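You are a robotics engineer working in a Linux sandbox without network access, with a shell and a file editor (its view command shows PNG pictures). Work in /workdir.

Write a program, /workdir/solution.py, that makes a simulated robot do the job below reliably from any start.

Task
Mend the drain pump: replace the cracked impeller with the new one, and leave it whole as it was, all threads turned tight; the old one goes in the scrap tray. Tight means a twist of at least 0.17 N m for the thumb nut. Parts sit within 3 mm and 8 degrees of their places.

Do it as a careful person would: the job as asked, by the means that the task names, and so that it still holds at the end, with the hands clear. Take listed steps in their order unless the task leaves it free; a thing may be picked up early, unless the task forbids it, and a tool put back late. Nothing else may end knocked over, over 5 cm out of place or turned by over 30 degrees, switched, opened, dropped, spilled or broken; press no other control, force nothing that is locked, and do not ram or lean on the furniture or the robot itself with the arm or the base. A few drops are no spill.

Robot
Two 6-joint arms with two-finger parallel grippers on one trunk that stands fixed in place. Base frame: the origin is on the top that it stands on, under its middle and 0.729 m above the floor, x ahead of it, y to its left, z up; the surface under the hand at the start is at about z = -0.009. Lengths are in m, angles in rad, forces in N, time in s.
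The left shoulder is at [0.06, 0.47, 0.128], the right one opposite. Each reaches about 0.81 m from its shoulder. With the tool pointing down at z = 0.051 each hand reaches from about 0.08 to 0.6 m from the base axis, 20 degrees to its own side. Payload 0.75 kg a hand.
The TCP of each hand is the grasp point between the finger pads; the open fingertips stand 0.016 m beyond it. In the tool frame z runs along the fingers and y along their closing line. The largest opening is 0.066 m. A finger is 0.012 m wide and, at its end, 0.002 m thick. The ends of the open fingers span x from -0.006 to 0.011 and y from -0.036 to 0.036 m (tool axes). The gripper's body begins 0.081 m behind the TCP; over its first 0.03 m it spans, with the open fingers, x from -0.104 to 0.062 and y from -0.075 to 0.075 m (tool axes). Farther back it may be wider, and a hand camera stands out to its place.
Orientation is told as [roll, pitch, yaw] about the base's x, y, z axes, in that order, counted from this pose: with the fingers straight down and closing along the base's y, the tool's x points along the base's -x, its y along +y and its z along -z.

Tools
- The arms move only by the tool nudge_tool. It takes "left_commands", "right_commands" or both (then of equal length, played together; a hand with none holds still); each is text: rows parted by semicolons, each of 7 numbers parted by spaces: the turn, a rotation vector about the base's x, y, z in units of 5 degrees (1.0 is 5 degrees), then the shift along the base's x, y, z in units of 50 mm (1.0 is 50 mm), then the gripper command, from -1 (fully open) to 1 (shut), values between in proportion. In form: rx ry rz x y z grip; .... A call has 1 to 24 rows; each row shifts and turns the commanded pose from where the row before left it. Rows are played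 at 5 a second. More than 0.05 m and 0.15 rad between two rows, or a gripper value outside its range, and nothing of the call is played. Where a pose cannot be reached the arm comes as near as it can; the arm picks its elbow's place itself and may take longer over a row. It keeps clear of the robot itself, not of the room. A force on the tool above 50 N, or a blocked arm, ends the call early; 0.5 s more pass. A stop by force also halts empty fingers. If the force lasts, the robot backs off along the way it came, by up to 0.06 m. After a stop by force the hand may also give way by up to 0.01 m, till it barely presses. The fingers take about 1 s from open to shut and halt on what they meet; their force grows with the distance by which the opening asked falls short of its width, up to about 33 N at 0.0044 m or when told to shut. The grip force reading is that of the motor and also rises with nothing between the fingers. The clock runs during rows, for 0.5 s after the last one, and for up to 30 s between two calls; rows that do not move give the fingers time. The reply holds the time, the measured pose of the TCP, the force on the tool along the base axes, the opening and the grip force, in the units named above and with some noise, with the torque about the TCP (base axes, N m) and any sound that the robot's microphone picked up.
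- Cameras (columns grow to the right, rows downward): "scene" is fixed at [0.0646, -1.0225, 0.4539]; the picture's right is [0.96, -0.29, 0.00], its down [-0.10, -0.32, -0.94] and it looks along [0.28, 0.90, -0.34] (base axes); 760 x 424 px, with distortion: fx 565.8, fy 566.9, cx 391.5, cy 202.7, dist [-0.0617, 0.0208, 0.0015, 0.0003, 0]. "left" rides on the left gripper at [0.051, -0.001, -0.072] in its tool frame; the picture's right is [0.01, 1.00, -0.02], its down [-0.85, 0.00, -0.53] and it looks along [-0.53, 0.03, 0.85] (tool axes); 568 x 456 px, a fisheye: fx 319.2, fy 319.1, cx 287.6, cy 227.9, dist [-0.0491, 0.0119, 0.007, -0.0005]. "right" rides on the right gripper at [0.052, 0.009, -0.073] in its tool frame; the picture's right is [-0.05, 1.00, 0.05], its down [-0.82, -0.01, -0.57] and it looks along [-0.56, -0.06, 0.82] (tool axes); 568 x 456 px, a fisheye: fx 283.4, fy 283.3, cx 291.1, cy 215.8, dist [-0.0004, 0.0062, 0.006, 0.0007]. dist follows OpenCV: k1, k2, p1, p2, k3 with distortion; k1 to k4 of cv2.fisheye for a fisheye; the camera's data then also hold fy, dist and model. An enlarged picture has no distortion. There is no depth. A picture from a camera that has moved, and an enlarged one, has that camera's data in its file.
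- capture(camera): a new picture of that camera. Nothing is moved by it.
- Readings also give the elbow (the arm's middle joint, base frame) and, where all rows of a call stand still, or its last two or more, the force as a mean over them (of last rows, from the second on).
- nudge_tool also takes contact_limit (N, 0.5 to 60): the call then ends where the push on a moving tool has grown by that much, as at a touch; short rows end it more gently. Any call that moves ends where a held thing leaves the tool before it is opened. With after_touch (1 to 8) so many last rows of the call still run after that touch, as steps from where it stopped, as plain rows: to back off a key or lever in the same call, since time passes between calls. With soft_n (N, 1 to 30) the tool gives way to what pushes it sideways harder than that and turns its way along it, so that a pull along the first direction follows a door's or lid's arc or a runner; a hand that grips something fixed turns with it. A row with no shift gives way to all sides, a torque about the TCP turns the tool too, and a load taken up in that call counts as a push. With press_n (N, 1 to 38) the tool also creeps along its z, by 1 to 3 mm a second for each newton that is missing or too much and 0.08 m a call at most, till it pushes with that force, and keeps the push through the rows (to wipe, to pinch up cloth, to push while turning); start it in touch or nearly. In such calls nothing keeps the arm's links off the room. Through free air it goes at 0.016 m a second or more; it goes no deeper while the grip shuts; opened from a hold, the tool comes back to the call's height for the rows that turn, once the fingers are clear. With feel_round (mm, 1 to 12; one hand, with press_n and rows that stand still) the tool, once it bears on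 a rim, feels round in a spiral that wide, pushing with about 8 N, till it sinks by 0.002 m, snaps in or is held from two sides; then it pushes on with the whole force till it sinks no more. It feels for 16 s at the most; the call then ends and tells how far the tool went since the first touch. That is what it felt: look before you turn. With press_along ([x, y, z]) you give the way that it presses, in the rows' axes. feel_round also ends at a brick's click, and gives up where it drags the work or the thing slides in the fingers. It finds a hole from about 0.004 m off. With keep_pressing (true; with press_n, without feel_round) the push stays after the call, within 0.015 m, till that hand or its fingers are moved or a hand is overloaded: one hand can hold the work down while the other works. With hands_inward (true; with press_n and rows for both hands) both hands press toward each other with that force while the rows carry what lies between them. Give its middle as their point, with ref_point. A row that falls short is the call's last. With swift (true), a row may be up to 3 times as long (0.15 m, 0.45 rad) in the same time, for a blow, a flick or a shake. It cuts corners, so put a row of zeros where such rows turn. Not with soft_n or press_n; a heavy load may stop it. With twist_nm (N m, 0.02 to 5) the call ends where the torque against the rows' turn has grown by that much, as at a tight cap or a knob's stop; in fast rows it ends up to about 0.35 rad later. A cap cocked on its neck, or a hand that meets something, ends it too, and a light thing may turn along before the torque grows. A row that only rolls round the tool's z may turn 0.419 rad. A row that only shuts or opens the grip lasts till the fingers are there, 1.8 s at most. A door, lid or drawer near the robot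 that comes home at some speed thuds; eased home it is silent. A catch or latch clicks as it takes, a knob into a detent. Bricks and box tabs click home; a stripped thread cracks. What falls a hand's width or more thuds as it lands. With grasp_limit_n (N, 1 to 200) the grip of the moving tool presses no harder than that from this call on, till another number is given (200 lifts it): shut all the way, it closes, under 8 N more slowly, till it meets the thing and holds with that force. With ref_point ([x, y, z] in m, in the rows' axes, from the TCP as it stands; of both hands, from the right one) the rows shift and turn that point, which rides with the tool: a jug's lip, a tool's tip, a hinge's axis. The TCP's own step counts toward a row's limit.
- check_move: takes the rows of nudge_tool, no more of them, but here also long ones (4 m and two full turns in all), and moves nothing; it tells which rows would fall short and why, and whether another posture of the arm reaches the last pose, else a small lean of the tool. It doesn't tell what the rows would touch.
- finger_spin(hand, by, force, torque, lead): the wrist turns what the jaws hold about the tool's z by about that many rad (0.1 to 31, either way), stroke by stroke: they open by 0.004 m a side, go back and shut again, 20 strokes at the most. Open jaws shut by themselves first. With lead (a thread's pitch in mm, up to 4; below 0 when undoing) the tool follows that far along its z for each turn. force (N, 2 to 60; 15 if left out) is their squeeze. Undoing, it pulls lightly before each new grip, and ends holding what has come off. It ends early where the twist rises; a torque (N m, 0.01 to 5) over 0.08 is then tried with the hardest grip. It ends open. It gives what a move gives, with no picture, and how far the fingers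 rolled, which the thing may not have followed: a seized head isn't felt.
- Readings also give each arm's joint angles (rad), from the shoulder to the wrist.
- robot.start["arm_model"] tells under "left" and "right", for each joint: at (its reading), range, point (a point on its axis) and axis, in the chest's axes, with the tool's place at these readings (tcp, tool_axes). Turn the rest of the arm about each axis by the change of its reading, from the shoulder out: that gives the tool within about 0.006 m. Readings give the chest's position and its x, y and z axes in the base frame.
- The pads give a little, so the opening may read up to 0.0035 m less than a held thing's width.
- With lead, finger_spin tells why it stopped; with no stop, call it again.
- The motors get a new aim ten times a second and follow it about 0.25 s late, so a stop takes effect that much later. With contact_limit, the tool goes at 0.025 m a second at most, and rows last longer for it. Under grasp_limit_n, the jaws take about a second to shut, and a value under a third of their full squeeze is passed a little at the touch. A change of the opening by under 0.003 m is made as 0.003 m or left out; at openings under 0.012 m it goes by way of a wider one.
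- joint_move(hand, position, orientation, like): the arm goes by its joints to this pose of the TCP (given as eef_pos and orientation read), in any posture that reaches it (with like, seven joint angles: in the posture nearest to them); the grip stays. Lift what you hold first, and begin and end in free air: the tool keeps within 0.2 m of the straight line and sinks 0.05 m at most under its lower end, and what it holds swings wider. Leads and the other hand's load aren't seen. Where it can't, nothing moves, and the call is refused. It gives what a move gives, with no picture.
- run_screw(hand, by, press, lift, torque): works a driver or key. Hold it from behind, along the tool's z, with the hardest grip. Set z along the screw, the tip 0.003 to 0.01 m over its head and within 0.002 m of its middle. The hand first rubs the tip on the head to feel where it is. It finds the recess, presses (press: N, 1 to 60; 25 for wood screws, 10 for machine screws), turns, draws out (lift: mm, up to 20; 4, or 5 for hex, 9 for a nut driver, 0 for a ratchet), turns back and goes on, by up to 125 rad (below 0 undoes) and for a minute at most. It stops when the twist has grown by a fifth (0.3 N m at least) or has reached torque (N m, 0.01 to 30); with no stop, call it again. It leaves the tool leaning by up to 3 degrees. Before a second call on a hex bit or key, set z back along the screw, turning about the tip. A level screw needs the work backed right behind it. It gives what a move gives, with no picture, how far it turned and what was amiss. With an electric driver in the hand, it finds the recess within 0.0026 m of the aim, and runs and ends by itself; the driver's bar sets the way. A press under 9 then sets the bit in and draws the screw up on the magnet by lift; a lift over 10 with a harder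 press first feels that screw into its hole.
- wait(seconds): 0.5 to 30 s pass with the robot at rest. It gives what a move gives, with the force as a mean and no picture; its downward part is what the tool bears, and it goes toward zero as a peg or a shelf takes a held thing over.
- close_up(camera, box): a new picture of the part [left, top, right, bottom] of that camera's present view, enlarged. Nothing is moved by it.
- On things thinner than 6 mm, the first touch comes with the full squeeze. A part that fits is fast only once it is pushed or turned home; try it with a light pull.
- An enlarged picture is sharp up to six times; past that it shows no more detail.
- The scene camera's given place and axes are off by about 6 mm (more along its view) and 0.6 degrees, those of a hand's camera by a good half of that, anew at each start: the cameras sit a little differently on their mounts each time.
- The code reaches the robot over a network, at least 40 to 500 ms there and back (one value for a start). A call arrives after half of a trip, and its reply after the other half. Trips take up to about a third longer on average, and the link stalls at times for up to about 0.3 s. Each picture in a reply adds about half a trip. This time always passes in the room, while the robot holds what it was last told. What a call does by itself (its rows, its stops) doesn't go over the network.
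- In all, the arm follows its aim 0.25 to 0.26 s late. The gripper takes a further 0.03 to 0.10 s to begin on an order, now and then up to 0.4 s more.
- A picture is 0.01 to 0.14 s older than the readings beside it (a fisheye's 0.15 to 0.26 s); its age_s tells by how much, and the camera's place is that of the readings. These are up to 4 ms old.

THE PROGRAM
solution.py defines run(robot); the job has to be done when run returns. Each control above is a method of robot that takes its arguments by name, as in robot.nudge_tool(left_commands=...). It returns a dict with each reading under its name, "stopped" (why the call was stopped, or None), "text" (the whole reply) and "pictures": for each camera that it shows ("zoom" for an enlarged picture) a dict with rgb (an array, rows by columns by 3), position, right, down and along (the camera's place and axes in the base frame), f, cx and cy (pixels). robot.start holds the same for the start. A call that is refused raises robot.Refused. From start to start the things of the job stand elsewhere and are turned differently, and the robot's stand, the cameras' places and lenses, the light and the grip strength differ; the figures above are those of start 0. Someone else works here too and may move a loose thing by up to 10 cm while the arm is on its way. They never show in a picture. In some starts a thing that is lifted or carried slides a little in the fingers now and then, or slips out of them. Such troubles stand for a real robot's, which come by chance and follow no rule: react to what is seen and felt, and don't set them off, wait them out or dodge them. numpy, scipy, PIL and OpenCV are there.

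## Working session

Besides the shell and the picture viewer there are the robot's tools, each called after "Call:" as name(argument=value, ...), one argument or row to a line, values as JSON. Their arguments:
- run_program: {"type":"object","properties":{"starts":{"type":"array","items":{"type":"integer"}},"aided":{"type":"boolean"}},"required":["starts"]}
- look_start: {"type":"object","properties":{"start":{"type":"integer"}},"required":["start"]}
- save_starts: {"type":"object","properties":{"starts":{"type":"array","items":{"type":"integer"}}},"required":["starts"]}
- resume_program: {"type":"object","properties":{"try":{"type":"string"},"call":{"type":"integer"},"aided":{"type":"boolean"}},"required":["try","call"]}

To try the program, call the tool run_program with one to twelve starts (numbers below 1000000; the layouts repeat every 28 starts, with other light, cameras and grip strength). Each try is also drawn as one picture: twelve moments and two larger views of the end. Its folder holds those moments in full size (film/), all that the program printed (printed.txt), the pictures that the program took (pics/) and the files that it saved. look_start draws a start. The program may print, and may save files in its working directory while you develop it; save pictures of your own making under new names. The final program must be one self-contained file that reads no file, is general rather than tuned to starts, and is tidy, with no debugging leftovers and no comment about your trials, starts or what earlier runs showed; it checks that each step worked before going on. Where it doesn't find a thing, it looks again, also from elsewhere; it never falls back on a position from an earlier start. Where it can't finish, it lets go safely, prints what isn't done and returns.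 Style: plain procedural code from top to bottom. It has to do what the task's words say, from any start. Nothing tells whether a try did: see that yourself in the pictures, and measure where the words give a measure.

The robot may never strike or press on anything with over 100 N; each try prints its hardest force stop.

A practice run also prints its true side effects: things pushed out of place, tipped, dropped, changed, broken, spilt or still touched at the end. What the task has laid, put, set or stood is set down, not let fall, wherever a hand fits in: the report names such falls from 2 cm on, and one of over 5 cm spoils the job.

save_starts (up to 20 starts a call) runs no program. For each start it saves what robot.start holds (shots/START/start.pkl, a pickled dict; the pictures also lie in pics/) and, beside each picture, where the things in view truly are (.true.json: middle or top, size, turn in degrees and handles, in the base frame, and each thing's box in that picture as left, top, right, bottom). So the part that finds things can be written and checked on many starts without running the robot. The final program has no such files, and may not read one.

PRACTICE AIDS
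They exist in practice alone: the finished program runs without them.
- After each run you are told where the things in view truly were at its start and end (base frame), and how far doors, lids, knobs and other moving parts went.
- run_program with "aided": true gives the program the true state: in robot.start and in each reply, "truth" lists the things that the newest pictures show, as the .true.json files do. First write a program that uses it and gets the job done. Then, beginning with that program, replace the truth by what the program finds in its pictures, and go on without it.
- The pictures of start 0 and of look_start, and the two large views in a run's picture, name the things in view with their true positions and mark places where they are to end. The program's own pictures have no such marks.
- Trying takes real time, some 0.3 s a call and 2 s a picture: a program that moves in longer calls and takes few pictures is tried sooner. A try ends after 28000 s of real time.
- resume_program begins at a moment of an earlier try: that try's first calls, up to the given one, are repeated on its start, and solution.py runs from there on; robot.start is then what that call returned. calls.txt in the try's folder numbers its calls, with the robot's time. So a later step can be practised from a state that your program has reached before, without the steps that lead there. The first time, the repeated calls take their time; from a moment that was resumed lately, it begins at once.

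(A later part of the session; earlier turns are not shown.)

```bash
cd /workdir; for d in runs/008*; do cat $d/log.txt | cut -c1-330; done
```

```text
[2]   saw d0002_001_fingers score 0.99 253
[2] camera [ 2.4509  2.3864  1.8063 -0.9016 -0.6026 -3.6141]
[4]   saw d0004_002_fingers score 0.99 261
[4] camera [ 1.5926 -0.8965 -5.0307  2.1951  0.8011 -0.6397]
[6]   saw d0006_003_pump score 0.80 1169
[6]    learn right True chi 3.8 pump [ 0.255  -0.0042  0.0108  0.0384] scale 0.9904 [  0.   3.   3.  65. -20. -13.]
[8]   saw d0008_004_pump score 0.79 1110
[8]    learn right False chi 0.8 pump [ 0.2532 -0.0036  0.0082  0.0525] scale 0.9994 [  1.   2.   1.  66. -12. -24.]
[10]   saw d0010_005_pump score 0.83 994
[10]    learn right False chi 1.9 pump [ 0.2529 -0.0043  0.0099  0.0539] scale 0.9950 [  0.   2.   0.  65. -11. -25.]
[12]   saw d0012_006_pump score 0.85 1008
[12]    learn right False chi 8.0 pump [ 0.2538 -0.0028  0.009   0.0548] scale 0.9985 [  1.   5.  -5.  64. -11. -24.]
[14]   saw d0014_007_pump score 0.83 777
[14]    learn right False chi 3.5 pump [ 0.2533 -0.004   0.01    0.0553] scale 0.9975 [  1.   1.  -2.  64. -11. -26.]
[17]   saw d0017_008_pump score 0.87 1151
[17]    learn left False chi 4.8 pump [ 0.2644 -0.0089  0.0104  0.0312] scale 0.9973 [ 18.   0.   5. -46. -26. -38.]
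[19]   saw d0019_009_pump score 0.86 1069
[19]    learn left False chi 3.7 pump [ 0.2645 -0.0092  0.0106  0.0308] scale 0.9965 [ 17.  -0.   7. -44. -30. -39.]
[21]   saw d0021_010_pump score 0.84 1118
[21]    learn left False chi 1.8 pump [ 0.2653 -0.0096  0.0103  0.0294] scale 0.9967 [ 15.   0.   6. -44. -31. -41.]
[23]   saw d0023_011_pump score 0.84 895
[23]    learn left False chi 1.9 pump [ 0.2652 -0.0095  0.0105  0.0295] scale 0.9966 [ 16.  -0.   7. -44. -31. -41.]
[24]    TRUE inlet cover [0.261, -0.012, 0.133] -88.0 0 [0.117, 0.149] [0.128, 0.048, 0.032]
[24]    TRUE pump motor [0.266, -0.012, 0.074] -88.0 0 [0.011, 0.137] [0.15, 0.11, 0.126]
[24] CHECKPOINT calibrated real 40 s
[26]   *  right tip [  0.1 -53.  154.7] lean [-0.   0.3] F [0.3 0.8 2.5] M [-0.08  0.   -0.07] gap 0.04 lead [ 6. 11.  7. -2.  0. -3.]
[27]   saw d0027_012_pump score 0.79 769
[27]    learn right True chi 0.1 pump [ 0.265  -0.0096  0.0105  0.0298] scale 0.9967 [-25.  -1.  -0.  64. -10. -26.]
[28]     settle [-0.6  0.9 -0.4  3.8 -1.7  5.7]
[29]     settle [-0.5 -0.1 -0.3 -0.5 -0.4 -1. ]
[30]     settle [ 0.1  0.2 -0.3  2.2 -4.2  0.7]
[30]   *  right tip [ -0.1 -52.2 118. ] lean [-0.2 -0.1] F [-0.2 -0.5  0.9] M [ 0.01 -0.05 -0.07] gap 0.04 lead [ 3.  6.  8.  4. -2. -4.]
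[31]   saw d0031_013_pump score 0.79 676
[31]    learn right True chi 1.4 pump [ 0.265  -0.0093  0.0105  0.0274] scale 0.9969 [-25.  -1.  -0.  64. -10. -26.]
[31]   *  right tip [ -0.1 -52.5 118.1] lean [-0.3 -0.1] F [-0.2 -0.5  0.9] M [ 0.01 -0.05 -0.07] gap 0.04 lead [ 3.  6.  8.  4. -2. -4.]
[32] CHECKPOINT at nut real 49 s
[33]   * shut right tip [ -0.2 -53.2 117.9] lean [-0.4 -0.2] F [ 0.1 -0.4  2.7] M [-0.19 -0.09  0.  ] gap 0.0224 lead [ 5.  6.  7.  2. -4. -2.]
[34] the grip shut on nothing 148.7
[34] TEXT ['fingers rolled: -7.034', 'strokes: 5', 'stopped: the grip shut on nothing']
[34]   * spun right tip [ 23.7 -59.1 113.1] lean [ 0.2 -1. ] F [ 2.5 -1.4  0. ] M [-0.07 -0.04  0.04] gap 0.0 lead [  48.  -25.   40.   20.  -12. 1500.]
[34] [ 1.0815  0.3939  1.3237 -0.0767  1.4487 -1.4793]
[35]   saw d0035_014_pump score 0.68 265
[35]    learn right True chi 34.2 pump [ 0.2695  0.0006  0.0105 -0.0485] scale 0.9966 [-25.  -1.  -1.  63. -11. -25.]
[35]    TRUE thumb nut [0.267, 0.049, 0.133] -93.0 0 [0.125, 0.14] [0.025, 0.025, 0.016]
[35]    TRUE thumb nut [0.262, -0.055, 0.134] -34.0 0 [0.126, 0.142] [0.025, 0.025, 0.016]
[35]    TRUE pump motor [0.27, -0.003, 0.074] -93.0 0 [0.011, 0.137] [0.15, 0.11, 0.126]
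[36] the jaws are shut, and hold nothing 151.6
[36] TEXT ['fingers rolled: 0.0', 'strokes: 0', 'stopped: the jaws are shut, and hold nothing']
[36]   * spun right tip [ 24.4 -66.9 113.2] lean [ 0.4 -0.9] F [ 2.2 -1.6  0.6] M [-0.11 -0.03  0.02] gap 0.0 lead [  48.  -25.   40.   20.  -11. 1499.]
[36] [ 1.0817  0.3938  1.324  -0.0767  1.4486 -1.4791]
[37]   saw d0037_015_pump score 0.68 267
[37]    learn right True chi 65.2 pump [ 0.2699  0.0008  0.0105 -0.0503] scale 0.9960 [-25.   1.  -1.  63. -14. -26.]
[37]    TRUE thumb nut [0.267, 0.049, 0.133] -93.0 0 [0.125, 0.14] [0.025, 0.025, 0.016]
[37]    TRUE thumb nut [0.262, -0.055, 0.134] -34.0 0 [0.126, 0.142] [0.025, 0.025, 0.016]
[37]    TRUE pump motor [0.27, -0.003, 0.074] -93.0 0 [0.011, 0.137] [0.15, 0.11, 0.126]
[38] the jaws are shut, and hold nothing 154.4
[38] TEXT ['fingers rolled: 0.0', 'strokes: 0', 'stopped: the jaws are shut, and hold nothing']
[38]   * spun right tip [ 24.4 -66.9 113.2] lean [ 0.4 -0.9] F [ 1.3 -1.3  0.1] M [-0.12 -0.05  0.01] gap 0.0 lead [  48.  -25.   40.   20.  -11. 1499.]
[38] [ 1.0817  0.3938  1.324  -0.0767  1.4486 -1.4791]
[39]   saw d0039_016_pump score 0.69 267
[39]    learn right True chi 64.5 pump [ 0.2699  0.0008  0.0104 -0.0499] scale 0.9960 [-25.   0.  -1.  63. -14. -26.]
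[39]    TRUE thumb nut [0.267, 0.049, 0.133] -93.0 0 [0.125, 0.14] [0.025, 0.025, 0.016]
[39]    TRUE thumb nut [0.262, -0.055, 0.134] -34.0 0 [0.126, 0.142] [0.025, 0.025, 0.016]
[39]    TRUE pump motor [0.27, -0.003, 0.074] -93.0 0 [0.011, 0.137] [0.15, 0.11, 0.126]
[39] CHECKPOINT end real 240 s
[2]   saw d0002_001_fingers score 0.99 246
[2] camera [-0.8253  0.1388  2.4876 -2.3444 -0.8004  0.5399]
[4]   saw d0004_002_fingers score 0.99 261
[4] camera [ 2.6997 -0.043  -3.9204  0.7567 -0.4513  1.9416]
[6]   saw d0006_003_pump score 0.80 1088
[6]    learn right True chi 0.2 pump [ 0.2454 -0.027   0.0039  0.0256] scale 0.9541 [  0.  -1.  -1. -12.   1.   1.]
[8]   saw d0008_004_pump score 0.80 1139
[8]    learn right False chi 2.2 pump [ 0.2441 -0.0274  0.0051  0.0425] scale 0.9483 [  0.   1.  -0. -14.   4. -15.]
[10]   saw d0010_005_pump score 0.82 1023
[10]    learn right False chi 2.8 pump [ 0.2447 -0.0265  0.0059  0.0416] scale 0.9440 [  1.   6.  -4. -15.   2. -14.]
[12]   saw d0012_006_pump score 0.87 1091
[12]    learn right False chi 5.3 pump [ 0.244  -0.0245  0.0051  0.0456] scale 0.9470 [  5.   9. -10. -15.   4. -13.]
[14]   saw d0014_007_pump score 0.79 842
[14]    learn right False chi 2.4 pump [ 0.2441 -0.0255  0.006   0.0453] scale 0.9459 [  3.   7.  -9. -15.   5. -14.]
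[17]   saw d0017_008_pump score 0.86 1114
[17]    learn left False chi 18.7 pump [ 0.248  -0.0257  0.0051  0.0386] scale 0.9480 [  56.   10.   -3. -115.  -68.  -16.]
[19]   saw d0019_009_pump score 0.83 1017
[19]    learn left False chi 2.0 pump [ 0.2501 -0.0259  0.0047  0.0343] scale 0.9484 [  50.   13.   -7. -113.  -70.  -26.]
[21]   saw d0021_010_pump score 0.89 1069
[21]    learn left False chi 1.6 pump [ 0.2501 -0.0258  0.0045  0.0343] scale 0.9484 [  49.   13.   -6. -113.  -71.  -26.]
[23]   saw d0023_011_pump score 0.87 813
[23]    learn left False chi 9.9 pump [ 0.2502 -0.0251  0.005   0.0337] scale 0.9491 [  48.   10.   -5. -113.  -69.  -28.]
[24]    TRUE inlet cover [0.243, -0.026, 0.122] -87.0 0 [0.107, 0.137] [0.121, 0.045, 0.03]
[24]    TRUE pump motor [0.248, -0.026, 0.067] -87.0 0 [0.007, 0.126] [0.142, 0.104, 0.119]
[24] CHECKPOINT calibrated real 42 s
[26]   *  right tip [  1.6 -53.  154. ] lean [-0.2 -0.4] F [0.9 0.9 1.1] M [-0.02  0.07 -0.06] gap 0.04 lead [ 7.  9. 11. -0. -4. -1.]
[27]   saw d0027_012_pump score 0.77 800
[27]    learn right True chi 0.3 pump [ 0.2501 -0.025   0.0049  0.035 ] scale 0.9490 [ -8.  16. -20. -15.   7. -14.]
[28]     settle [ 0.6  0.8  1.1  4.1 -5.   0. ]
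[29]     settle [ 0.6  1.   3.1  4.5 -1.9  3.9]
[30]     settle [-0.3 -0.1 -0.  -7.1  1.8  3.9]
[30]   *  right tip [  0.3 -51.9 118. ] lean [0.1 0.4] F [ 0.3  2.1 -2.3] M [-0.05  0.06 -0.02] gap 0.04 lead [  4. -11.  -3.  -2.   1.  -2.]
[31]   saw d0031_013_pump score 0.79 747
[31]    learn right True chi 0.2 pump [ 0.2505 -0.0247  0.0049  0.0311] scale 0.9490 [ -8.  16. -20. -15.   7. -14.]
[31]   *  right tip [  0.1 -52.2 118. ] lean [0.1 0.4] F [ 0.3  2.1 -2.3] M [-0.05  0.06 -0.02] gap 0.04 lead [  4. -11.  -3.  -2.   1.  -2.]
[32] CHECKPOINT at nut real 51 s
[33]   * shut right tip [  0.3 -52.1 118.7] lean [0.3 0.6] F [1.8 2.2 0. ] M [0.07 0.03 0.03] gap 0.021 lead [ 3. -9. -5.  0.  4.  1.]
[34] None 123.0
[34] TEXT ['fingers rolled: -2.653', 'strokes: 4']
[34]   * spun right tip [ -1.9 -47.1 104.1] lean [1.4 1.5] F [0.4 1.4 0.4] M [-0.04  0.01  0.03] gap 0.0661 lead [ -10.  -13.  -46.    9.   75. 3048.]
[34] [ 1.1401  0.2866  1.5505  0.0053  1.2662 -3.0343]
[35]   saw d0035_014_pump score 0.73 620
[35]    learn right True chi 9.4 pump [ 0.2517 -0.0248  0.0051 -0.0076] scale 0.9491 [ -8.  15. -20. -13.   8. -13.]
[35]    TRUE thumb nut [0.242, 0.024, 0.122] -87.0 0 [0.115, 0.13] [0.024, 0.024, 0.015]
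[35]    TRUE thumb nut [0.247, -0.074, 0.123] 59.0 0 [0.115, 0.13] [0.024, 0.024, 0.015]
[35]    TRUE pump motor [0.249, -0.025, 0.067] -87.0 0 [0.007, 0.126] [0.142, 0.104, 0.119]
[36] the force on the tool changed by as much as was asked; the commanded pose is now the measured one 173.3
[36] TEXT ['stopped: the force on the tool changed by as much as was asked; the commanded pose is now the measured one', 'fingers rolled: -0.035', 'strokes: 2']
[36]   * spun right tip [ -1.7 -49.4 137.8] lean [2. 1.] F [-2.4 -5.1 -1.1] M [0.02 0.01 0.  ] gap 0.0655 lead [ -16.   13.   24.   26.  -25. 2293.]
[36] [ 1.1461  0.2598  1.4812 -0.0118  1.3653 -2.2789]
[37]   saw d0037_015_pump score 0.69 827
[37]    learn right True chi 1.5 pump [ 0.2524 -0.022   0.0051  0.0096] scale 0.9491 [ -8.  15. -20. -12.   8. -13.]
[37]    TRUE thumb nut [0.245, 0.027, 0.122] -88.0 0 [0.115, 0.13] [0.024, 0.024, 0.015]
[37]    TRUE thumb nut [0.248, -0.072, 0.123] 58.0 0 [0.115, 0.13] [0.024, 0.024, 0.015]
[37]    TRUE pump motor [0.251, -0.022, 0.067] -88.0 0 [0.007, 0.126] [0.142, 0.104, 0.119]
[38] the jaws are shut, and hold nothing 178.3
[38] TEXT ['fingers rolled: 0.0', 'strokes: 0', 'stopped: the jaws are shut, and hold nothing']
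[38]   * spun right tip [ -4.3 -52.9 138.1] lean [1.7 0.5] F [-2.7 -5.1 -1.9] M [-0.02 -0.04  0.03] gap 0.0 lead [ -17.    9.   31.   26.  -37. 2292.]
[38] [ 1.1468  0.2638  1.4742 -0.011   1.3782 -2.2784]
[39]   saw d0039_016_pump score 0.70 790
[39]    learn right True chi 3.8 pump [ 0.2524 -0.0219  0.0051  0.0097] scale 0.9491 [ -8.  15. -19. -12.   8. -13.]
[39]    TRUE thumb nut [0.245, 0.027, 0.122] -88.0 0 [0.115, 0.13] [0.024, 0.024, 0.015]
[39]    TRUE thumb nut [0.248, -0.072, 0.123] 58.0 0 [0.115, 0.13] [0.024, 0.024, 0.015]
[39]    TRUE pump motor [0.251, -0.022, 0.067] -88.0 0 [0.007, 0.126] [0.142, 0.104, 0.119]
[39] CHECKPOINT end real 281 s
```

```bash
cd /workdir && ls && cat build.py && cat src/a_geom.py src/b_parts.py
```

```text
P.json
build.py
cams.pkl
cams.py
dev.py
devmodels.py
fing.py
fr.py
kin.py
mont.py
obs.pkl
pics
runs
shots
solution.py
src
start0
summ.py
t.py
v
x1.py
import sys,re,glob,pickle,base64
# build.py [final] [extra.py] [resume=run:call]
args=sys.argv[1:]
final='final' in args
fs=sorted(glob.glob('/workdir/src/[a-y]_*.py'))
src=''.join(open(f).read() for f in fs)
if final:
    src=''.join(l for l in src.splitlines(True) if not l.rstrip().endswith('#D')).rstrip()+'\n'
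else:
    src+='\n'+open('/workdir/src/z_dev.py').read()
    for a in args:
        if a.startswith('resume='):
            run,call=a[7:].split(':');f=open(f'/workdir/runs/{run}/states.pkl','rb')
            while True:
                c,tag,job=pickle.load(f)
                if str(c)==call or tag==call: break
            print('resume at call',c,tag)
            src+='\ndef new_job(robot):\n    job=pickle.loads(base64.b64decode(%r));job["robot"]=robot;DEV["calls"]=%d;take_readings(job,robot.start) if "left_eef_pos" in robot.start else 0\n    return job\n'%(base64.b64encode(pickle.dumps(job)),c)
    for a in args:
        if a.endswith('.py'): src+='\n'+open(a).read()
compile(src,'solution.py','exec')
open('/workdir/solution.py','w').write(src)
import cv2
import numpy as np
from numpy.lib.stride_tricks import sliding_window_view
from scipy.spatial import ConvexHull

MM = 0.001
DEG = np.pi / 180
UP = np.array([0.0, 0.0, 1.0])
FINGERS_DOWN = np.diag([-1.0, 1.0, -1.0])


# ---------------------------------------------------------------- poses

def rot(vector):
    return cv2.Rodrigues(np.asarray(vector, float))[0]


def rotvec(R):
    v = np.array([R[2, 1] - R[1, 2], R[0, 2] - R[2, 0], R[1, 0] - R[0, 1]]) / 2
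    sine, cosine = np.linalg.norm(v), (np.trace(R) - 1) / 2
    if cosine < -0.9:
        return cv2.Rodrigues(np.ascontiguousarray(R))[0].ravel()
    return v * (np.arctan2(sine, cosine) / sine if sine > 1e-12 else 1.0)


def pose(position=(0, 0, 0), R=None):
    T = np.eye(4)
    T[:3, 3] = position
    if R is not None:
        T[:3, :3] = R
    return T


def level(position, yaw):
    return pose(position, rot(UP * yaw))


def inv(T):
    return pose(-T[:3, :3].T @ T[:3, 3], T[:3, :3].T)


def apply(T, points):
    return np.asarray(points, float) @ T[:3, :3].T + T[:3, 3]


def shifted(T, by):
    return pose(T[:3, 3] + by, T[:3, :3])


def plus(T, step):
    """T after a shift step[:3] and a turn step[3:] about its own origin."""
    return pose(T[:3, 3] + step[:3], rot(step[3:]) @ T[:3, :3])


def minus(A, B):
    """The step that takes B to A."""
    return np.r_[A[:3, 3] - B[:3, 3], rotvec(A[:3, :3] @ B[:3, :3].T)]


def unit(v):
    return v / np.maximum(np.linalg.norm(v, axis=-1, keepdims=True), 1e-12)


def size(v):
    return float(np.linalg.norm(v))


def wrap(angle, period=2 * np.pi):
    return (angle + period / 2) % period - period / 2


def yaw_of(T):
    return float(np.arctan2(-T[0, 1], T[1, 1]))


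def tilt_of(T):
    return float(np.arccos(np.clip(T[2, 2], -1, 1)))


def swing(a, b):
    """The smallest rotation that takes direction a to direction b."""
    axis = np.cross(a, b)
    return rot(unit(axis) * np.arctan2(size(axis), np.dot(a, b)))


# ---------------------------------------------------------------- shapes (given in mm)

def path(points, spacing=1.5):
    """Evenly spaced rows of [point, direction] along a polyline."""
    points = np.asarray(points, float)
    steps = np.diff(points, axis=0)
    ends = np.r_[0, np.cumsum(np.linalg.norm(steps, axis=1))]
    count = max(2, int(round(ends[-1] / spacing)))
    at = (np.arange(count) + 0.5) * ends[-1] / count
    k = np.searchsorted(ends, at) - 1
    along = unit(steps[k])
    return np.c_[points[k] + along * (at - ends[k])[:, None], along]


def ring(radius, z, y=0.0, count=None):
    count = count or int(np.clip(4 * radius, 28, 120))
    a = np.arange(count) * 2 * np.pi / count
    return np.c_[radius * np.cos(a), y + radius * np.sin(a), np.full(count, z), -np.sin(a), np.cos(a), 0 * a]


def piece(edges=(), corners=None, sides=()):
    """Sharp edges, the corners of a convex body that hides what is behind it, and round sides."""
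    return {"edges": list(edges), "bodies": [] if corners is None else [np.asarray(corners, float)],
            "sides": list(sides)}


def cylinder(radius, z0, z1, y=0.0, hole=0.0, top_radius=None, foot=True, top=True):
    upper = top_radius or radius
    edges = [ring(upper, z1, y)] * top + [ring(radius, z0, y)] * foot + [ring(hole, z1, y)] * bool(hole)
    corners = np.r_[ring(radius, z0, y, 24), ring(upper, z1, y, 24)][:, :3]
    return piece(edges, corners, [np.array([0, y, z0, radius, 0, y, z1, upper])])


def prism(outline, z0, z1, spacing=2.0, foot=True):
    outline = np.asarray(outline, float)
    low, high = (np.c_[outline, np.full(len(outline), z)] for z in (z0, z1))
    edges = [path(np.r_[face, face[:1]], spacing) for face in [high] + [low] * foot]
    if len(outline) == 4:
        edges += [path([a, b], spacing) for a, b in zip(low, high)]
    return piece(edges, np.r_[low, high])


def block(x0, x1, y0, y1, z0, z1, spacing=2.0, foot=True):
    return prism([(x0, y0), (x1, y0), (x1, y1), (x0, y1)], z0, z1, spacing, foot)


def round_outline(circles):
    """The outline of a band stretched round circles (x, y, radius)."""
    points = np.vstack([ring(r, 0, y, 72)[:, :2] + (x, 0) for x, y, r in circles])
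    return points[ConvexHull(points).vertices]


def placed(pieces, T):
    R = T[:3, :3]
    return [{"edges": [np.c_[apply(T, e[:, :3]), e[:, 3:] @ R.T] for e in p["edges"]],
             "bodies": [apply(T, b) for b in p["bodies"]],
             "sides": [np.r_[apply(T, s[:3]), s[3], apply(T, s[4:7]), s[7]] for s in p["sides"]]} for p in pieces]


def shape(pieces, scale=1.0):
    """Pieces joined into one model, in metres."""
    k = scale * MM
    bodies = [b * k for p in pieces for b in p["bodies"]]
    faces = [np.unique(ConvexHull(b).equations.round(7), axis=0) for b in bodies]
    edges = [e for p in pieces for e in p["edges"]] + [np.zeros((0, 6))]
    return {"edges": np.vstack(edges) * [k, k, k, 1, 1, 1], "sides": [s * k for p in pieces for s in p["sides"]],
            "faces": np.vstack(faces + [np.zeros((0, 4))]), "first": np.cumsum([0] + [len(f) for f in faces])[:-1]}


def hidden(model, points, eye, margin=-0.15 * MM):
    """Which points the model's bodies hide from the eye (all in the model's frame)."""
    if not len(model["faces"]) or not len(points):
        return np.zeros(len(points), bool)
    normals, offsets = model["faces"][:, :3], model["faces"][:, 3] - margin
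    at_point = (points @ normals.T + offsets).astype(np.float32)
    change = (normals @ eye + offsets).astype(np.float32) - at_point
    change[change == 0] = 1e-12
    crossing = -at_point / change
    enter = np.maximum.reduceat(np.where(change < 0, crossing, 0), model["first"], axis=1)
    leave = np.minimum.reduceat(np.where(change > 0, crossing, 1), model["first"], axis=1)
    return (np.maximum(enter, 0) < np.minimum(leave, 1)).any(axis=1)


def outlines(model, eye):
    """The model's sharp edges and the outlines of its round sides, as seen from the eye."""
    rows = [model["edges"]]
    for side in model["sides"]:
        a, b = side[:3], side[4:7]
        axis = unit(b - a)
        height = (eye - a) @ axis
        out = eye - a - height * axis
        cosine = (side[3] + (side[7] - side[3]) * height / size(b - a)) / max(size(out), 1e-9)
        if abs(cosine) < 0.9:
            for sign in (-1, 1):
                way = cosine * unit(out) + sign * np.sqrt(1 - cosine ** 2) * np.cross(axis, unit(out))
                rows.append(path([a + way * side[3], b + way * side[7]], 2 * MM))
    return np.vstack(rows)


# ---------------------------------------------------------------- the pump's parts, each with its foot at z = 0

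STUD_Y, STUD_TOP = 52.0, 126.0
COVER = [block(-23.9, 23.9, -63.9, 63.9, 0, 7.7), cylinder(12.9, 7.7, 24.9, top=False),
         cylinder(14.2, 24.9, 32, hole=10.8, top_radius=12.5), piece([ring(3.7, 7.7, y) for y in (-STUD_Y, STUD_Y)])]
NUT = [cylinder(6.4, 0, 5.5, top=False), cylinder(12.27, 5.5, 15.9, hole=3.27)]
OUTLET = [cylinder(9.55, 36, 63, top=False, foot=False), cylinder(10.7, 63, 70.1, hole=7.4, top_radius=9)]
HOUSING = ([cylinder(36.5, 0, 21.6), cylinder(21.6, 21.6, 38.1, hole=12)]
           + [block(-11, 11, side * 35, side * 64, 0, 7.6) for side in (-1, 1)]
           + [cylinder(8.9, 7.6, 38.1, side * STUD_Y, hole=3.7) for side in (-1, 1)]
           + placed(OUTLET, pose((0, 0, 11.4), rot((0, -np.pi / 2, 0)))))
IMPELLER = [cylinder(25, 0, 2.5), cylinder(7.5, 2.5, 22, hole=3.2, foot=False)]
FLANGE = round_outline([(0, 0, 44)] + [(x, y, 8.4) for x in (-8.9, 8.9) for y in (-58.6, 58.6)])
MOTOR = ([block(-49.7, 59.7, -74.8, 74.8, 0, 5.9, 3, foot=False), block(-30.5, 30.5, -30.1, 30.1, 5.9, 33.4, 4),
          piece(corners=block(28, 57, -30, 30, 6, 36)["bodies"][0]),
          cylinder(23.5, 33.4, 60.3, top=False, foot=False), prism(FLANGE, 60.3, 68)]
         + [cylinder(3, 68, STUD_TOP, side * STUD_Y) for side in (-1, 1)])
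TRAY_RIM = round_outline([(x, y, 12) for x in (-38, 38) for y in (-53, 53)])
TRAY = [prism(TRAY_RIM, 0, 22)]

# seat: its place on the motor; width: across the fingers; tips: the fingertips' height on it; turns: its symmetry
PARTS = {
    "old impeller": {"pieces": IMPELLER, "seat": (0, 0, 70), "width": 15, "tips": 14, "top": 22, "turns": 6},
    "new impeller": {"pieces": IMPELLER, "seat": (0, 0, 70), "width": 15, "tips": 14, "top": 22, "turns": 6},
    "housing": {"pieces": HOUSING, "seat": (0, 0, 68), "width": 43.3, "tips": 25, "top": 38.1, "turns": 1},
    "cover": {"pieces": COVER, "seat": (0, 0, 106.1), "width": 27, "tips": 15, "top": 32, "turns": 2},
    "left nut": {"pieces": NUT, "seat": (0, STUD_Y, 113.7), "width": 24.6, "tips": 4, "top": 15.9, "turns": 0},
    "right nut": {"pieces": NUT, "seat": (0, -STUD_Y, 113.7), "width": 24.6, "tips": 4, "top": 15.9, "turns": 0},
}
FINGERTIP = 15.8 * MM
WIDEST = 0.066


def finger_shape(gap):
    """Both fingers in the tool's frame, with the edges that the hand's camera sees in outline."""
    outline = np.array([(-14.3, 3.64, -20), (-1.35, 0, 15.8), (8.68, 0, 15.8), (8.68, 1.6, 15.8), (15.5, 18.15, -20)])
    wedge = np.r_[outline, [(-1.35, 1.6, 15.8), (-29, 7.7, -60), (23.3, 7.7, -60), (23.3, 37, -60), (-29, 37, -60)]]
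    knuckle = np.array([(x, y, z) for x in (-30, 20) for y in (12, 42) for z in (-24, -60)])
    pieces = []
    for side in (-1, 1):
        flip, out = (1, side, 1), (0, side * (gap / 2 / MM - 0.1), 0)
        pieces += [piece([path(outline * flip + out, 0.6)], wedge * flip + out), piece([], knuckle * flip + out)]
    return shape(pieces)
```

```bash
cd /workdir && cat src/c_vision.py src/d_motion.py
```

```text
# ---------------------------------------------------------------- fitting a model's edges to a picture

def pixels(picture, points):
    """Where points of the camera's frame fall in a picture."""
    if picture.get("model") == "fisheye":
        off_axis = np.maximum(np.hypot(points[:, 0], points[:, 1]), 1e-9)
        angle = np.minimum(np.arctan2(off_axis, points[:, 2]), 1.4)
        bent = angle * np.polyval(np.r_[picture["dist"][::-1], 1], angle ** 2)
        flat = points[:, :2] * (bent / off_axis)[:, None]
    else:
        flat = points[:, :2] / np.maximum(points[:, 2:], 1e-3)
    return flat * (picture["f"], picture.get("fy", picture["f"])) + (picture["cx"] - 0.5, picture["cy"] - 0.5)


def sample(image, uv):
    uv = np.asarray(uv, np.float32)
    grid = uv if uv.ndim == 3 else uv[None]
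    got = cv2.remap(image, grid[..., 0], grid[..., 1], cv2.INTER_LINEAR)
    return got if uv.ndim == 3 else got[0]


def prepared(picture):
    """A picture with its colour gradients, in units of a clear edge."""
    image = cv2.GaussianBlur(np.sqrt(picture["rgb"].astype(np.float32) + 8), (0, 0), 1.0)
    gx, gy = cv2.Scharr(image, -1, 1, 0) / 32, cv2.Scharr(image, -1, 0, 1) / 32
    grain = np.median(np.sqrt((gx ** 2 + gy ** 2).sum(axis=2)))
    clear = np.float32(0.05 + 3 * grain)
    return dict(picture, gx=gx / clear, gy=gy / clear, maps={})


def visible(picture, model, T, blockers=(), most=900):
    """Edge points of a model at pose T (camera frame) that the picture should show."""
    rows = outlines(model, inv(T)[:3, 3])
    rows = rows[::max(1, len(rows) // (2 * most))]
    points = apply(T, rows[:, :3])
    uv = pixels(picture, points)
    keep = (points[:, 2] > 0.02) & (uv > 4).all(axis=1) & (uv < np.array(picture["rgb"].shape[1::-1]) - 5).all(axis=1)
    keep &= np.linalg.norm(np.cross(unit(points), rows[:, 3:] @ T[:3, :3].T), axis=1) > 0.25
    keep[keep] = ~hidden(model, rows[keep, :3], inv(T)[:3, 3])
    for other, at in blockers:
        back = inv(at)
        keep[keep] = ~hidden(other, apply(back, points[keep]), back[:3, 3], 0.7 * MM)
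    return rows[keep]


def projected(picture, rows, T):
    points = apply(T, rows[:, :3])
    uv = pixels(picture, points)
    along = unit(pixels(picture, points + rows[:, 3:] @ T[:3, :3].T * 1e-4) - uv)
    return points, uv, np.c_[-along[:, 1], along[:, 0]]


def edges_across(picture, uv, normals, reach):
    """For each point: the offsets along its normal at which like-directed edges lie, and their strengths."""
    steps = np.arange(-reach - 1, reach + 2, dtype=float)
    grid = uv[:, None] + normals[:, None] * steps[None, :, None]
    gx, gy = sample(picture["gx"], grid), sample(picture["gy"], grid)
    nx, ny = normals[:, None, :1], normals[:, None, 1:]
    across = np.linalg.norm(gx * nx + gy * ny, axis=2)
    askew = np.linalg.norm(gx * ny - gy * nx, axis=2)[:, 1:-1]
    before, here, after = across[:, :-2], across[:, 1:-1], across[:, 2:]
    peak = (here > before) & (here >= after)
    offsets = steps[1:-1] + peak * 0.5 * (after - before) / np.maximum(2 * here - before - after, 1e-6)
    return offsets, peak * np.clip(here - 1.5 * askew - 0.15, 0, 3)


def fit(picture, model, T, blockers=(), slack=(5 * MM, 5 * DEG), reach=8):
    """Refines the pose T of a model. Gives the pose, the share of its edges found, and the fit's information."""
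    first = T
    prior = np.diag(np.repeat(1 / np.square(slack), 3))
    result = {"pose": T, "score": 0.0, "count": 0, "info": np.zeros((6, 6))}
    for widths in ([0.6 * reach, 0.45 * reach, 0.3 * reach], [0.25 * reach + 0.5, 1.8, 1.3], [1.0, 0.8, 0.8]):
        rows = visible(picture, model, T, blockers)
        if len(rows) < 25:
            return result
        points, uv, normals = projected(picture, rows, T)
        moves = [np.eye(3)[k] + 0 * points for k in range(3)] + [np.cross(np.eye(3)[k], points - T[:3, 3]) for k in range(3)]
        J = np.stack([((pixels(picture, points + 1e-5 * m) - uv) * normals).sum(axis=1) / 1e-5 for m in moves], axis=1)
        offsets, strengths = edges_across(picture, uv, normals, int(2 * widths[0]) + 2)
        step = np.zeros(6)
        for width in np.repeat(widths, 2):
            likely = strengths * np.exp(-0.5 * ((offsets - (J @ step)[:, None]) / width) ** 2)
            best = likely.argmax(axis=1)[:, None]
            weight = np.take_along_axis(likely, best, 1)[:, 0]
            weight = weight / np.maximum(np.take_along_axis(strengths, best, 1)[:, 0], 1)
            weighted = J.T * weight / (2 * width) ** 2
            info = weighted @ J
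            step = np.linalg.solve(info + prior, weighted @ np.take_along_axis(offsets, best, 1)[:, 0] - prior @ minus(T, first))
        T = plus(T, step)
    near = np.abs(offsets - (J @ step)[:, None]) < 1.3
    found = np.minimum(2 * (strengths * near).max(axis=1), 1)
    return {"pose": T, "score": float(found.mean()), "count": len(rows), "info": info}


def edge_maps(picture, cell):
    """For eight directions: how near each cell of the picture lies to an edge of that direction."""
    if cell not in picture["maps"]:
        gx, gy = picture["gx"], picture["gy"]
        xx, xy, yy = (gx * gx).sum(axis=2), (gx * gy).sum(axis=2), (gy * gy).sum(axis=2)
        maps = []
        for angle in np.arange(8) * np.pi / 8:
            c, s = np.float32(np.cos(angle)), np.float32(np.sin(angle))
            across = np.maximum(c * c * xx + 2 * c * s * xy + s * s * yy, 0)
            strength = np.sqrt(across) - 1.8 * np.sqrt(np.maximum(xx + yy - across, 0))
            strength = cv2.dilate(np.clip(2 * strength - 0.9, 0, 1), np.ones((cell | 1, cell | 1), np.uint8))
            strength = cv2.GaussianBlur(strength, (0, 0), 0.6 * cell)[::cell, ::cell]
            maps.append(strength - 0.7 * cv2.blur(strength, (13, 13)))
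        picture["maps"][cell] = np.array(maps)
    return picture["maps"][cell]


def search(picture, model, guesses, up, span, blockers=(), slack=(5 * MM, 5 * DEG), keep=3, cell=3):
    """Slides each guessed pose by up to span across the direction up, and fits the best matches."""
    found = []
    for T in guesses:
        rows = visible(picture, model, T, blockers, most=200)
        if len(rows) < 25:
            continue
        points, uv, normals = projected(picture, rows, T)
        middle = points.mean(axis=0)
        ways = swing(UP, up if up[2] > 0 else -up)[:, :2].T
        per_metre = (pixels(picture, middle + ways * 1e-4) - pixels(picture, middle[None])) / 1e-4
        half = int(np.clip(span * np.linalg.norm(per_metre, axis=1).max() / cell, 1, 45))
        maps = np.pad(edge_maps(picture, cell), ((0, 0), (half, half + 1), (half, half + 1)))
        direction = np.round(np.arctan2(normals[:, 1], normals[:, 0]) * 8 / np.pi).astype(int) % 8
        u, v = np.round(uv / cell).astype(int).T
        scores = sliding_window_view(maps, (2 * half + 1,) * 2, axis=(1, 2))[direction, v, u].sum(axis=0) / (len(rows) + 20)
        row, column = np.unravel_index(scores.argmax(), scores.shape)
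        slide = np.linalg.solve(per_metre.T, (np.array([column, row]) - half) * cell) @ ways
        found.append((scores.max(), shifted(T, slide)))
    found.sort(key=lambda f: -f[0])
    fits = [fit(picture, model, T, blockers, slack, reach=2 * cell + 1) for _, T in found[:keep]]
    return sorted(fits, key=lambda f: -f["score"] * f["count"] / (f["count"] + 20))


# ---------------------------------------------------------------- the arms

JOINTS = [0, 1, 3, 4, 5, 6]
USUAL_JOINTS = np.array([1.1, 0.3, 1.3, 0.0, 1.6, 0.8])
DEAD_BAND = np.array([0.005, 0.011, 0.009, 0.0015, 0.001, 0.005])

# The calibration holds, for each arm, joint offsets, their drift with the angle and the camera's error on its
# mount; then the size of the pump's parts and the pump's place (x, y, z, yaw).
SLOTS = {"left": 0, "right": 18}
SCALE, PUMP = 36, slice(37, 41)
ARM_SPREAD = [0.02, 0.012, 0.015, 0.05, 0.035, 0.04] + [0.008] * 5 + [0.002] + [0.0003] * 3 + [0.002] * 3


def forward(arm, q):
    """The tool's pose at these joint angles, and its Jacobian."""
    model = arm["model"]
    T, axes, points = arm["chest"], [], []
    for angle, j in zip(q, JOINTS):
        axis, point = unit(np.array(model["axis"][j])), np.array(model["point"][j])
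        axes.append(T[:3, :3] @ axis)
        points.append(apply(T, point))
        R = rot(axis * (angle - model["at"][j]))
        T = T @ pose(point - R @ point, R)
    T = T @ pose(model["tcp"], squared(np.transpose(model["tool_axes"])))
    return T, np.c_[np.cross(axes, T[:3, 3] - points), axes].T


def squared(R):
    u, _, vt = np.linalg.svd(R)
    return u @ vt


def within_range(arm, q):
    low, high = np.array(arm["model"]["range"])[JOINTS].T
    return np.clip(q, low + [0.02, 0.02, 0.12, 0.02, 0.02, 0.02], high - 0.02)


def joints_for(arm, T, q):
    """The joint angles near q that bring the tool to T, or as near to it as the arm reaches."""
    for _ in range(30):
        now, J = forward(arm, q)
        step = np.linalg.solve(J.T @ J + 1e-5 * np.eye(6), J.T @ minus(T, now))
        q, before = within_range(arm, q + step / max(1.0, np.abs(step).max() / 0.4)), q
        if size(q - before) < 1e-6:
            break
    return q


def joint_error(x, arm, q):
    own = x[SLOTS[arm["name"]]:]
    return own[:6] + own[6:12] * (q - USUAL_JOINTS)


def tool_pose(job, arm, x=None):
    """Where the tool truly is."""
    x = job["x"] if x is None else x
    return forward(arm, arm["q"] + joint_error(x, arm, arm["q"]))[0]


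def camera_mount(job, arm, x=None):
    x = job["x"] if x is None else x
    return plus(np.eye(4), x[SLOTS[arm["name"]]:][12:18]) @ arm["camera"]


def camera_pose(job, arm, x=None):
    return tool_pose(job, arm, x) @ camera_mount(job, arm, x)


def hand(position, yaw, lean=(0, 0, 0)):
    """A tool pose with the fingers down."""
    return pose(position, rot(lean) @ rot(UP * yaw) @ FINGERS_DOWN)


def hand_angles(arm, T):
    """The yaw (within the wrist's range) and the lean of a tool pose."""
    lean = swing(UP, -T[:3, 2])
    facing = -1.1 * arm["side"]
    return facing + wrap(yaw_of(lean.T @ T[:3, :3]) - facing), rotvec(lean)


def heading(arm, point):
    """The yaw at which the wrist stands in the middle of its range over that point."""
    return float(np.arctan2(point[1] - arm["shoulder"][1], point[0] - arm["shoulder"][0]))


def distance(arm, point):
    return size(np.asarray(point)[:2] - arm["shoulder"][:2])


def take_readings(job, reply):
    for name, arm in job["arms"].items():
        roll, pitch, yaw = reply[name + "_orientation"]
        arm["read"] = pose(reply[name + "_eef_pos"], rot((0, 0, yaw)) @ rot((0, pitch, 0)) @ rot((roll, 0, 0)) @ FINGERS_DOWN)
        arm["q"] = joints_for(arm, arm["read"], np.array(reply[name + "_joint angles"])[JOINTS])
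        arm["gap"] = reply[name + "_finger_gap"]
        arm["force"] = np.array(reply[name + "_contact_force"])
        arm["torque"] = np.array(reply[name + "_ft_torque"])
    return reply


def sag(arm, q):
    """By how much each joint's aim has to lead it to bear the arm's weight."""
    forearm = np.sin(q[1] + q[2])
    return np.array([0, -0.012 * forearm - 0.017 * np.sin(q[1]), -0.008 * forearm, 0, 0, 0]) + arm["trim"]


def play(job, arm, aims, grips=None, **options):
    """Plays a row for each set of joint aims, and gives the last reply."""
    rows = []
    for q, grip in zip(aims, grips or [arm["grip"]] * len(aims)):
        step = minus(forward(arm, q)[0], forward(arm, arm["aim"])[0])
        only_roll = size((q - arm["aim"])[:5]) < 1e-9
        count = int(max(size(step[:3]) / 0.048, size(step[3:]) / (0.41 if only_roll else 0.145))) + 1
        numbers = np.r_[step[3:] / (5 * DEG * count), step[:3] / (0.05 * count), grip]
        rows += [" ".join(f"{n:.5f}" for n in numbers)] * count
        arm["aim"], arm["grip"] = q, grip
    for first in range(0, len(rows), 24):
        commands = {arm["name"] + "_commands": "; ".join(rows[first:first + 24])}
        reply = take_readings(job, job["robot"].nudge_tool(**commands, **options))
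        if reply["stopped"]:
            log("STOPPED", reply["stopped"])  #D
            arm["aim"] = arm["q"] + sag(arm, arm["q"]) + DEAD_BAND * arm["lead"]
            break
    trace(job, arm, reply)  #D
    return reply


def drive(job, arm, stations, free=True, **options):
    """Takes the joints through these angles, leading each by its friction and sag."""
    aims, last, start = [], arm["q"], arm["q"]
    for q in stations:
        arm["lead"] = np.clip(arm["lead"] + (q - last) / 0.0006, -1, 1)
        aims.append(within_range(arm, q + sag(arm, q) + DEAD_BAND * arm["lead"]))
        last = q
    reply = play(job, arm, aims + aims[-1:], **options)
    lead = arm["aim"] - arm["q"] - sag(arm, arm["q"])
    if free:
        slid = (np.abs(arm["q"] - start) > 0.003) & (np.abs(arm["lead"]) == 1)
        surprise = lead - np.where(slid, DEAD_BAND * arm["lead"], np.clip(lead, -DEAD_BAND, DEAD_BAND))
        arm["trim"] = arm["trim"] + 0.6 * np.clip(surprise, -0.02, 0.02)
    arm["lead"] = np.clip((arm["aim"] - arm["q"] - sag(arm, arm["q"])) / DEAD_BAND, -1, 1)
    return reply


def glide(job, arm, goals, pace=0.035, free=True, **options):
    """Moves the tool in straight lines through true poses, by pace metres a row."""
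    now = tool_pose(job, arm)
    q = arm["q"] + joint_error(job["x"], arm, arm["q"])
    stations = []
    for goal in goals:
        (yaw0, lean0), (yaw1, lean1) = hand_angles(arm, now), hand_angles(arm, goal)
        shift = goal[:3, 3] - now[:3, 3]
        count = int(max(size(shift) / pace, np.hypot(yaw1 - yaw0, size(lean1 - lean0)) / 0.125)) + 1
        for share in np.arange(1, count + 1) / count:
            q = joints_for(arm, hand(now[:3, 3] + share * shift, yaw0 + share * (yaw1 - yaw0), lean0 + share * (lean1 - lean0)), q)
            stations.append(q - joint_error(job["x"], arm, q - joint_error(job["x"], arm, q)))
        now = goal
    return drive(job, arm, stations, free, **options)


def settle(job, arm, goal, tip=FINGERTIP, across=0.4 * MM, height=1.0 * MM, turn=0.6 * DEG):
    """Brings the point that lies tip beyond the TCP to where goal has it, sparing the joints that stick."""
    ahead = pose((0, 0, tip))
    allowed = np.array([across, across, height, 0.7 * DEG, 0.7 * DEG, turn])
    jitter = np.array([0.0012, 0.002, 0.003, 0.001, 0.001, 0.002])
    for _ in range(8):
        now, J = forward(arm, arm["q"] + joint_error(job["x"], arm, arm["q"]))
        miss = minus(goal @ ahead, now @ ahead) / allowed
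        log("    settle", (miss * allowed * 1000).round(1))  #D
        if np.abs(miss).max() < 1:
            return True
        J = np.r_[J[:3] + np.cross(J[3:].T, now[:3, 2] * tip).T, J[3:]] / allowed[:, None]
        choices = []
        for pick in range(16):
            used = np.array([pick & 1, pick & 2, pick & 4, 1, 1, pick & 8]) > 0
            step = np.zeros(6)
            step[used] = np.linalg.lstsq(J[:, used], miss, rcond=None)[0]
            left = np.abs(miss - J @ step).max()
            choices.append((max(left - 0.7, 0) * 20 + left + 0.3 * np.sum((J * jitter)[:, used] ** 2), step))
        step = min(choices, key=lambda c: c[0])[1]
        lead = np.where(np.abs(step) > 0.0004, np.sign(step), np.clip(arm["lead"], -0.6, 0.6))
        start, change = arm["q"], step + 0.85 * DEAD_BAND * (lead - arm["lead"])
        play(job, arm, [within_range(arm, arm["aim"] + change)] * 2)
        slid = arm["q"] - start
        arm["lead"] = np.where(np.abs(slid) > 0.0025, np.sign(slid), np.clip(arm["lead"] + (change - slid) / DEAD_BAND, -1, 1))
    return False


def grip_for(gap):
    return float(np.clip(1 - 2 * gap / WIDEST, -1, 1))


def set_fingers(job, arm, gap):
    if abs(grip_for(gap) - arm["grip"]) > 0.02:
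        play(job, arm, [arm["aim"]] * 2, [grip_for(gap)] * 2)
```

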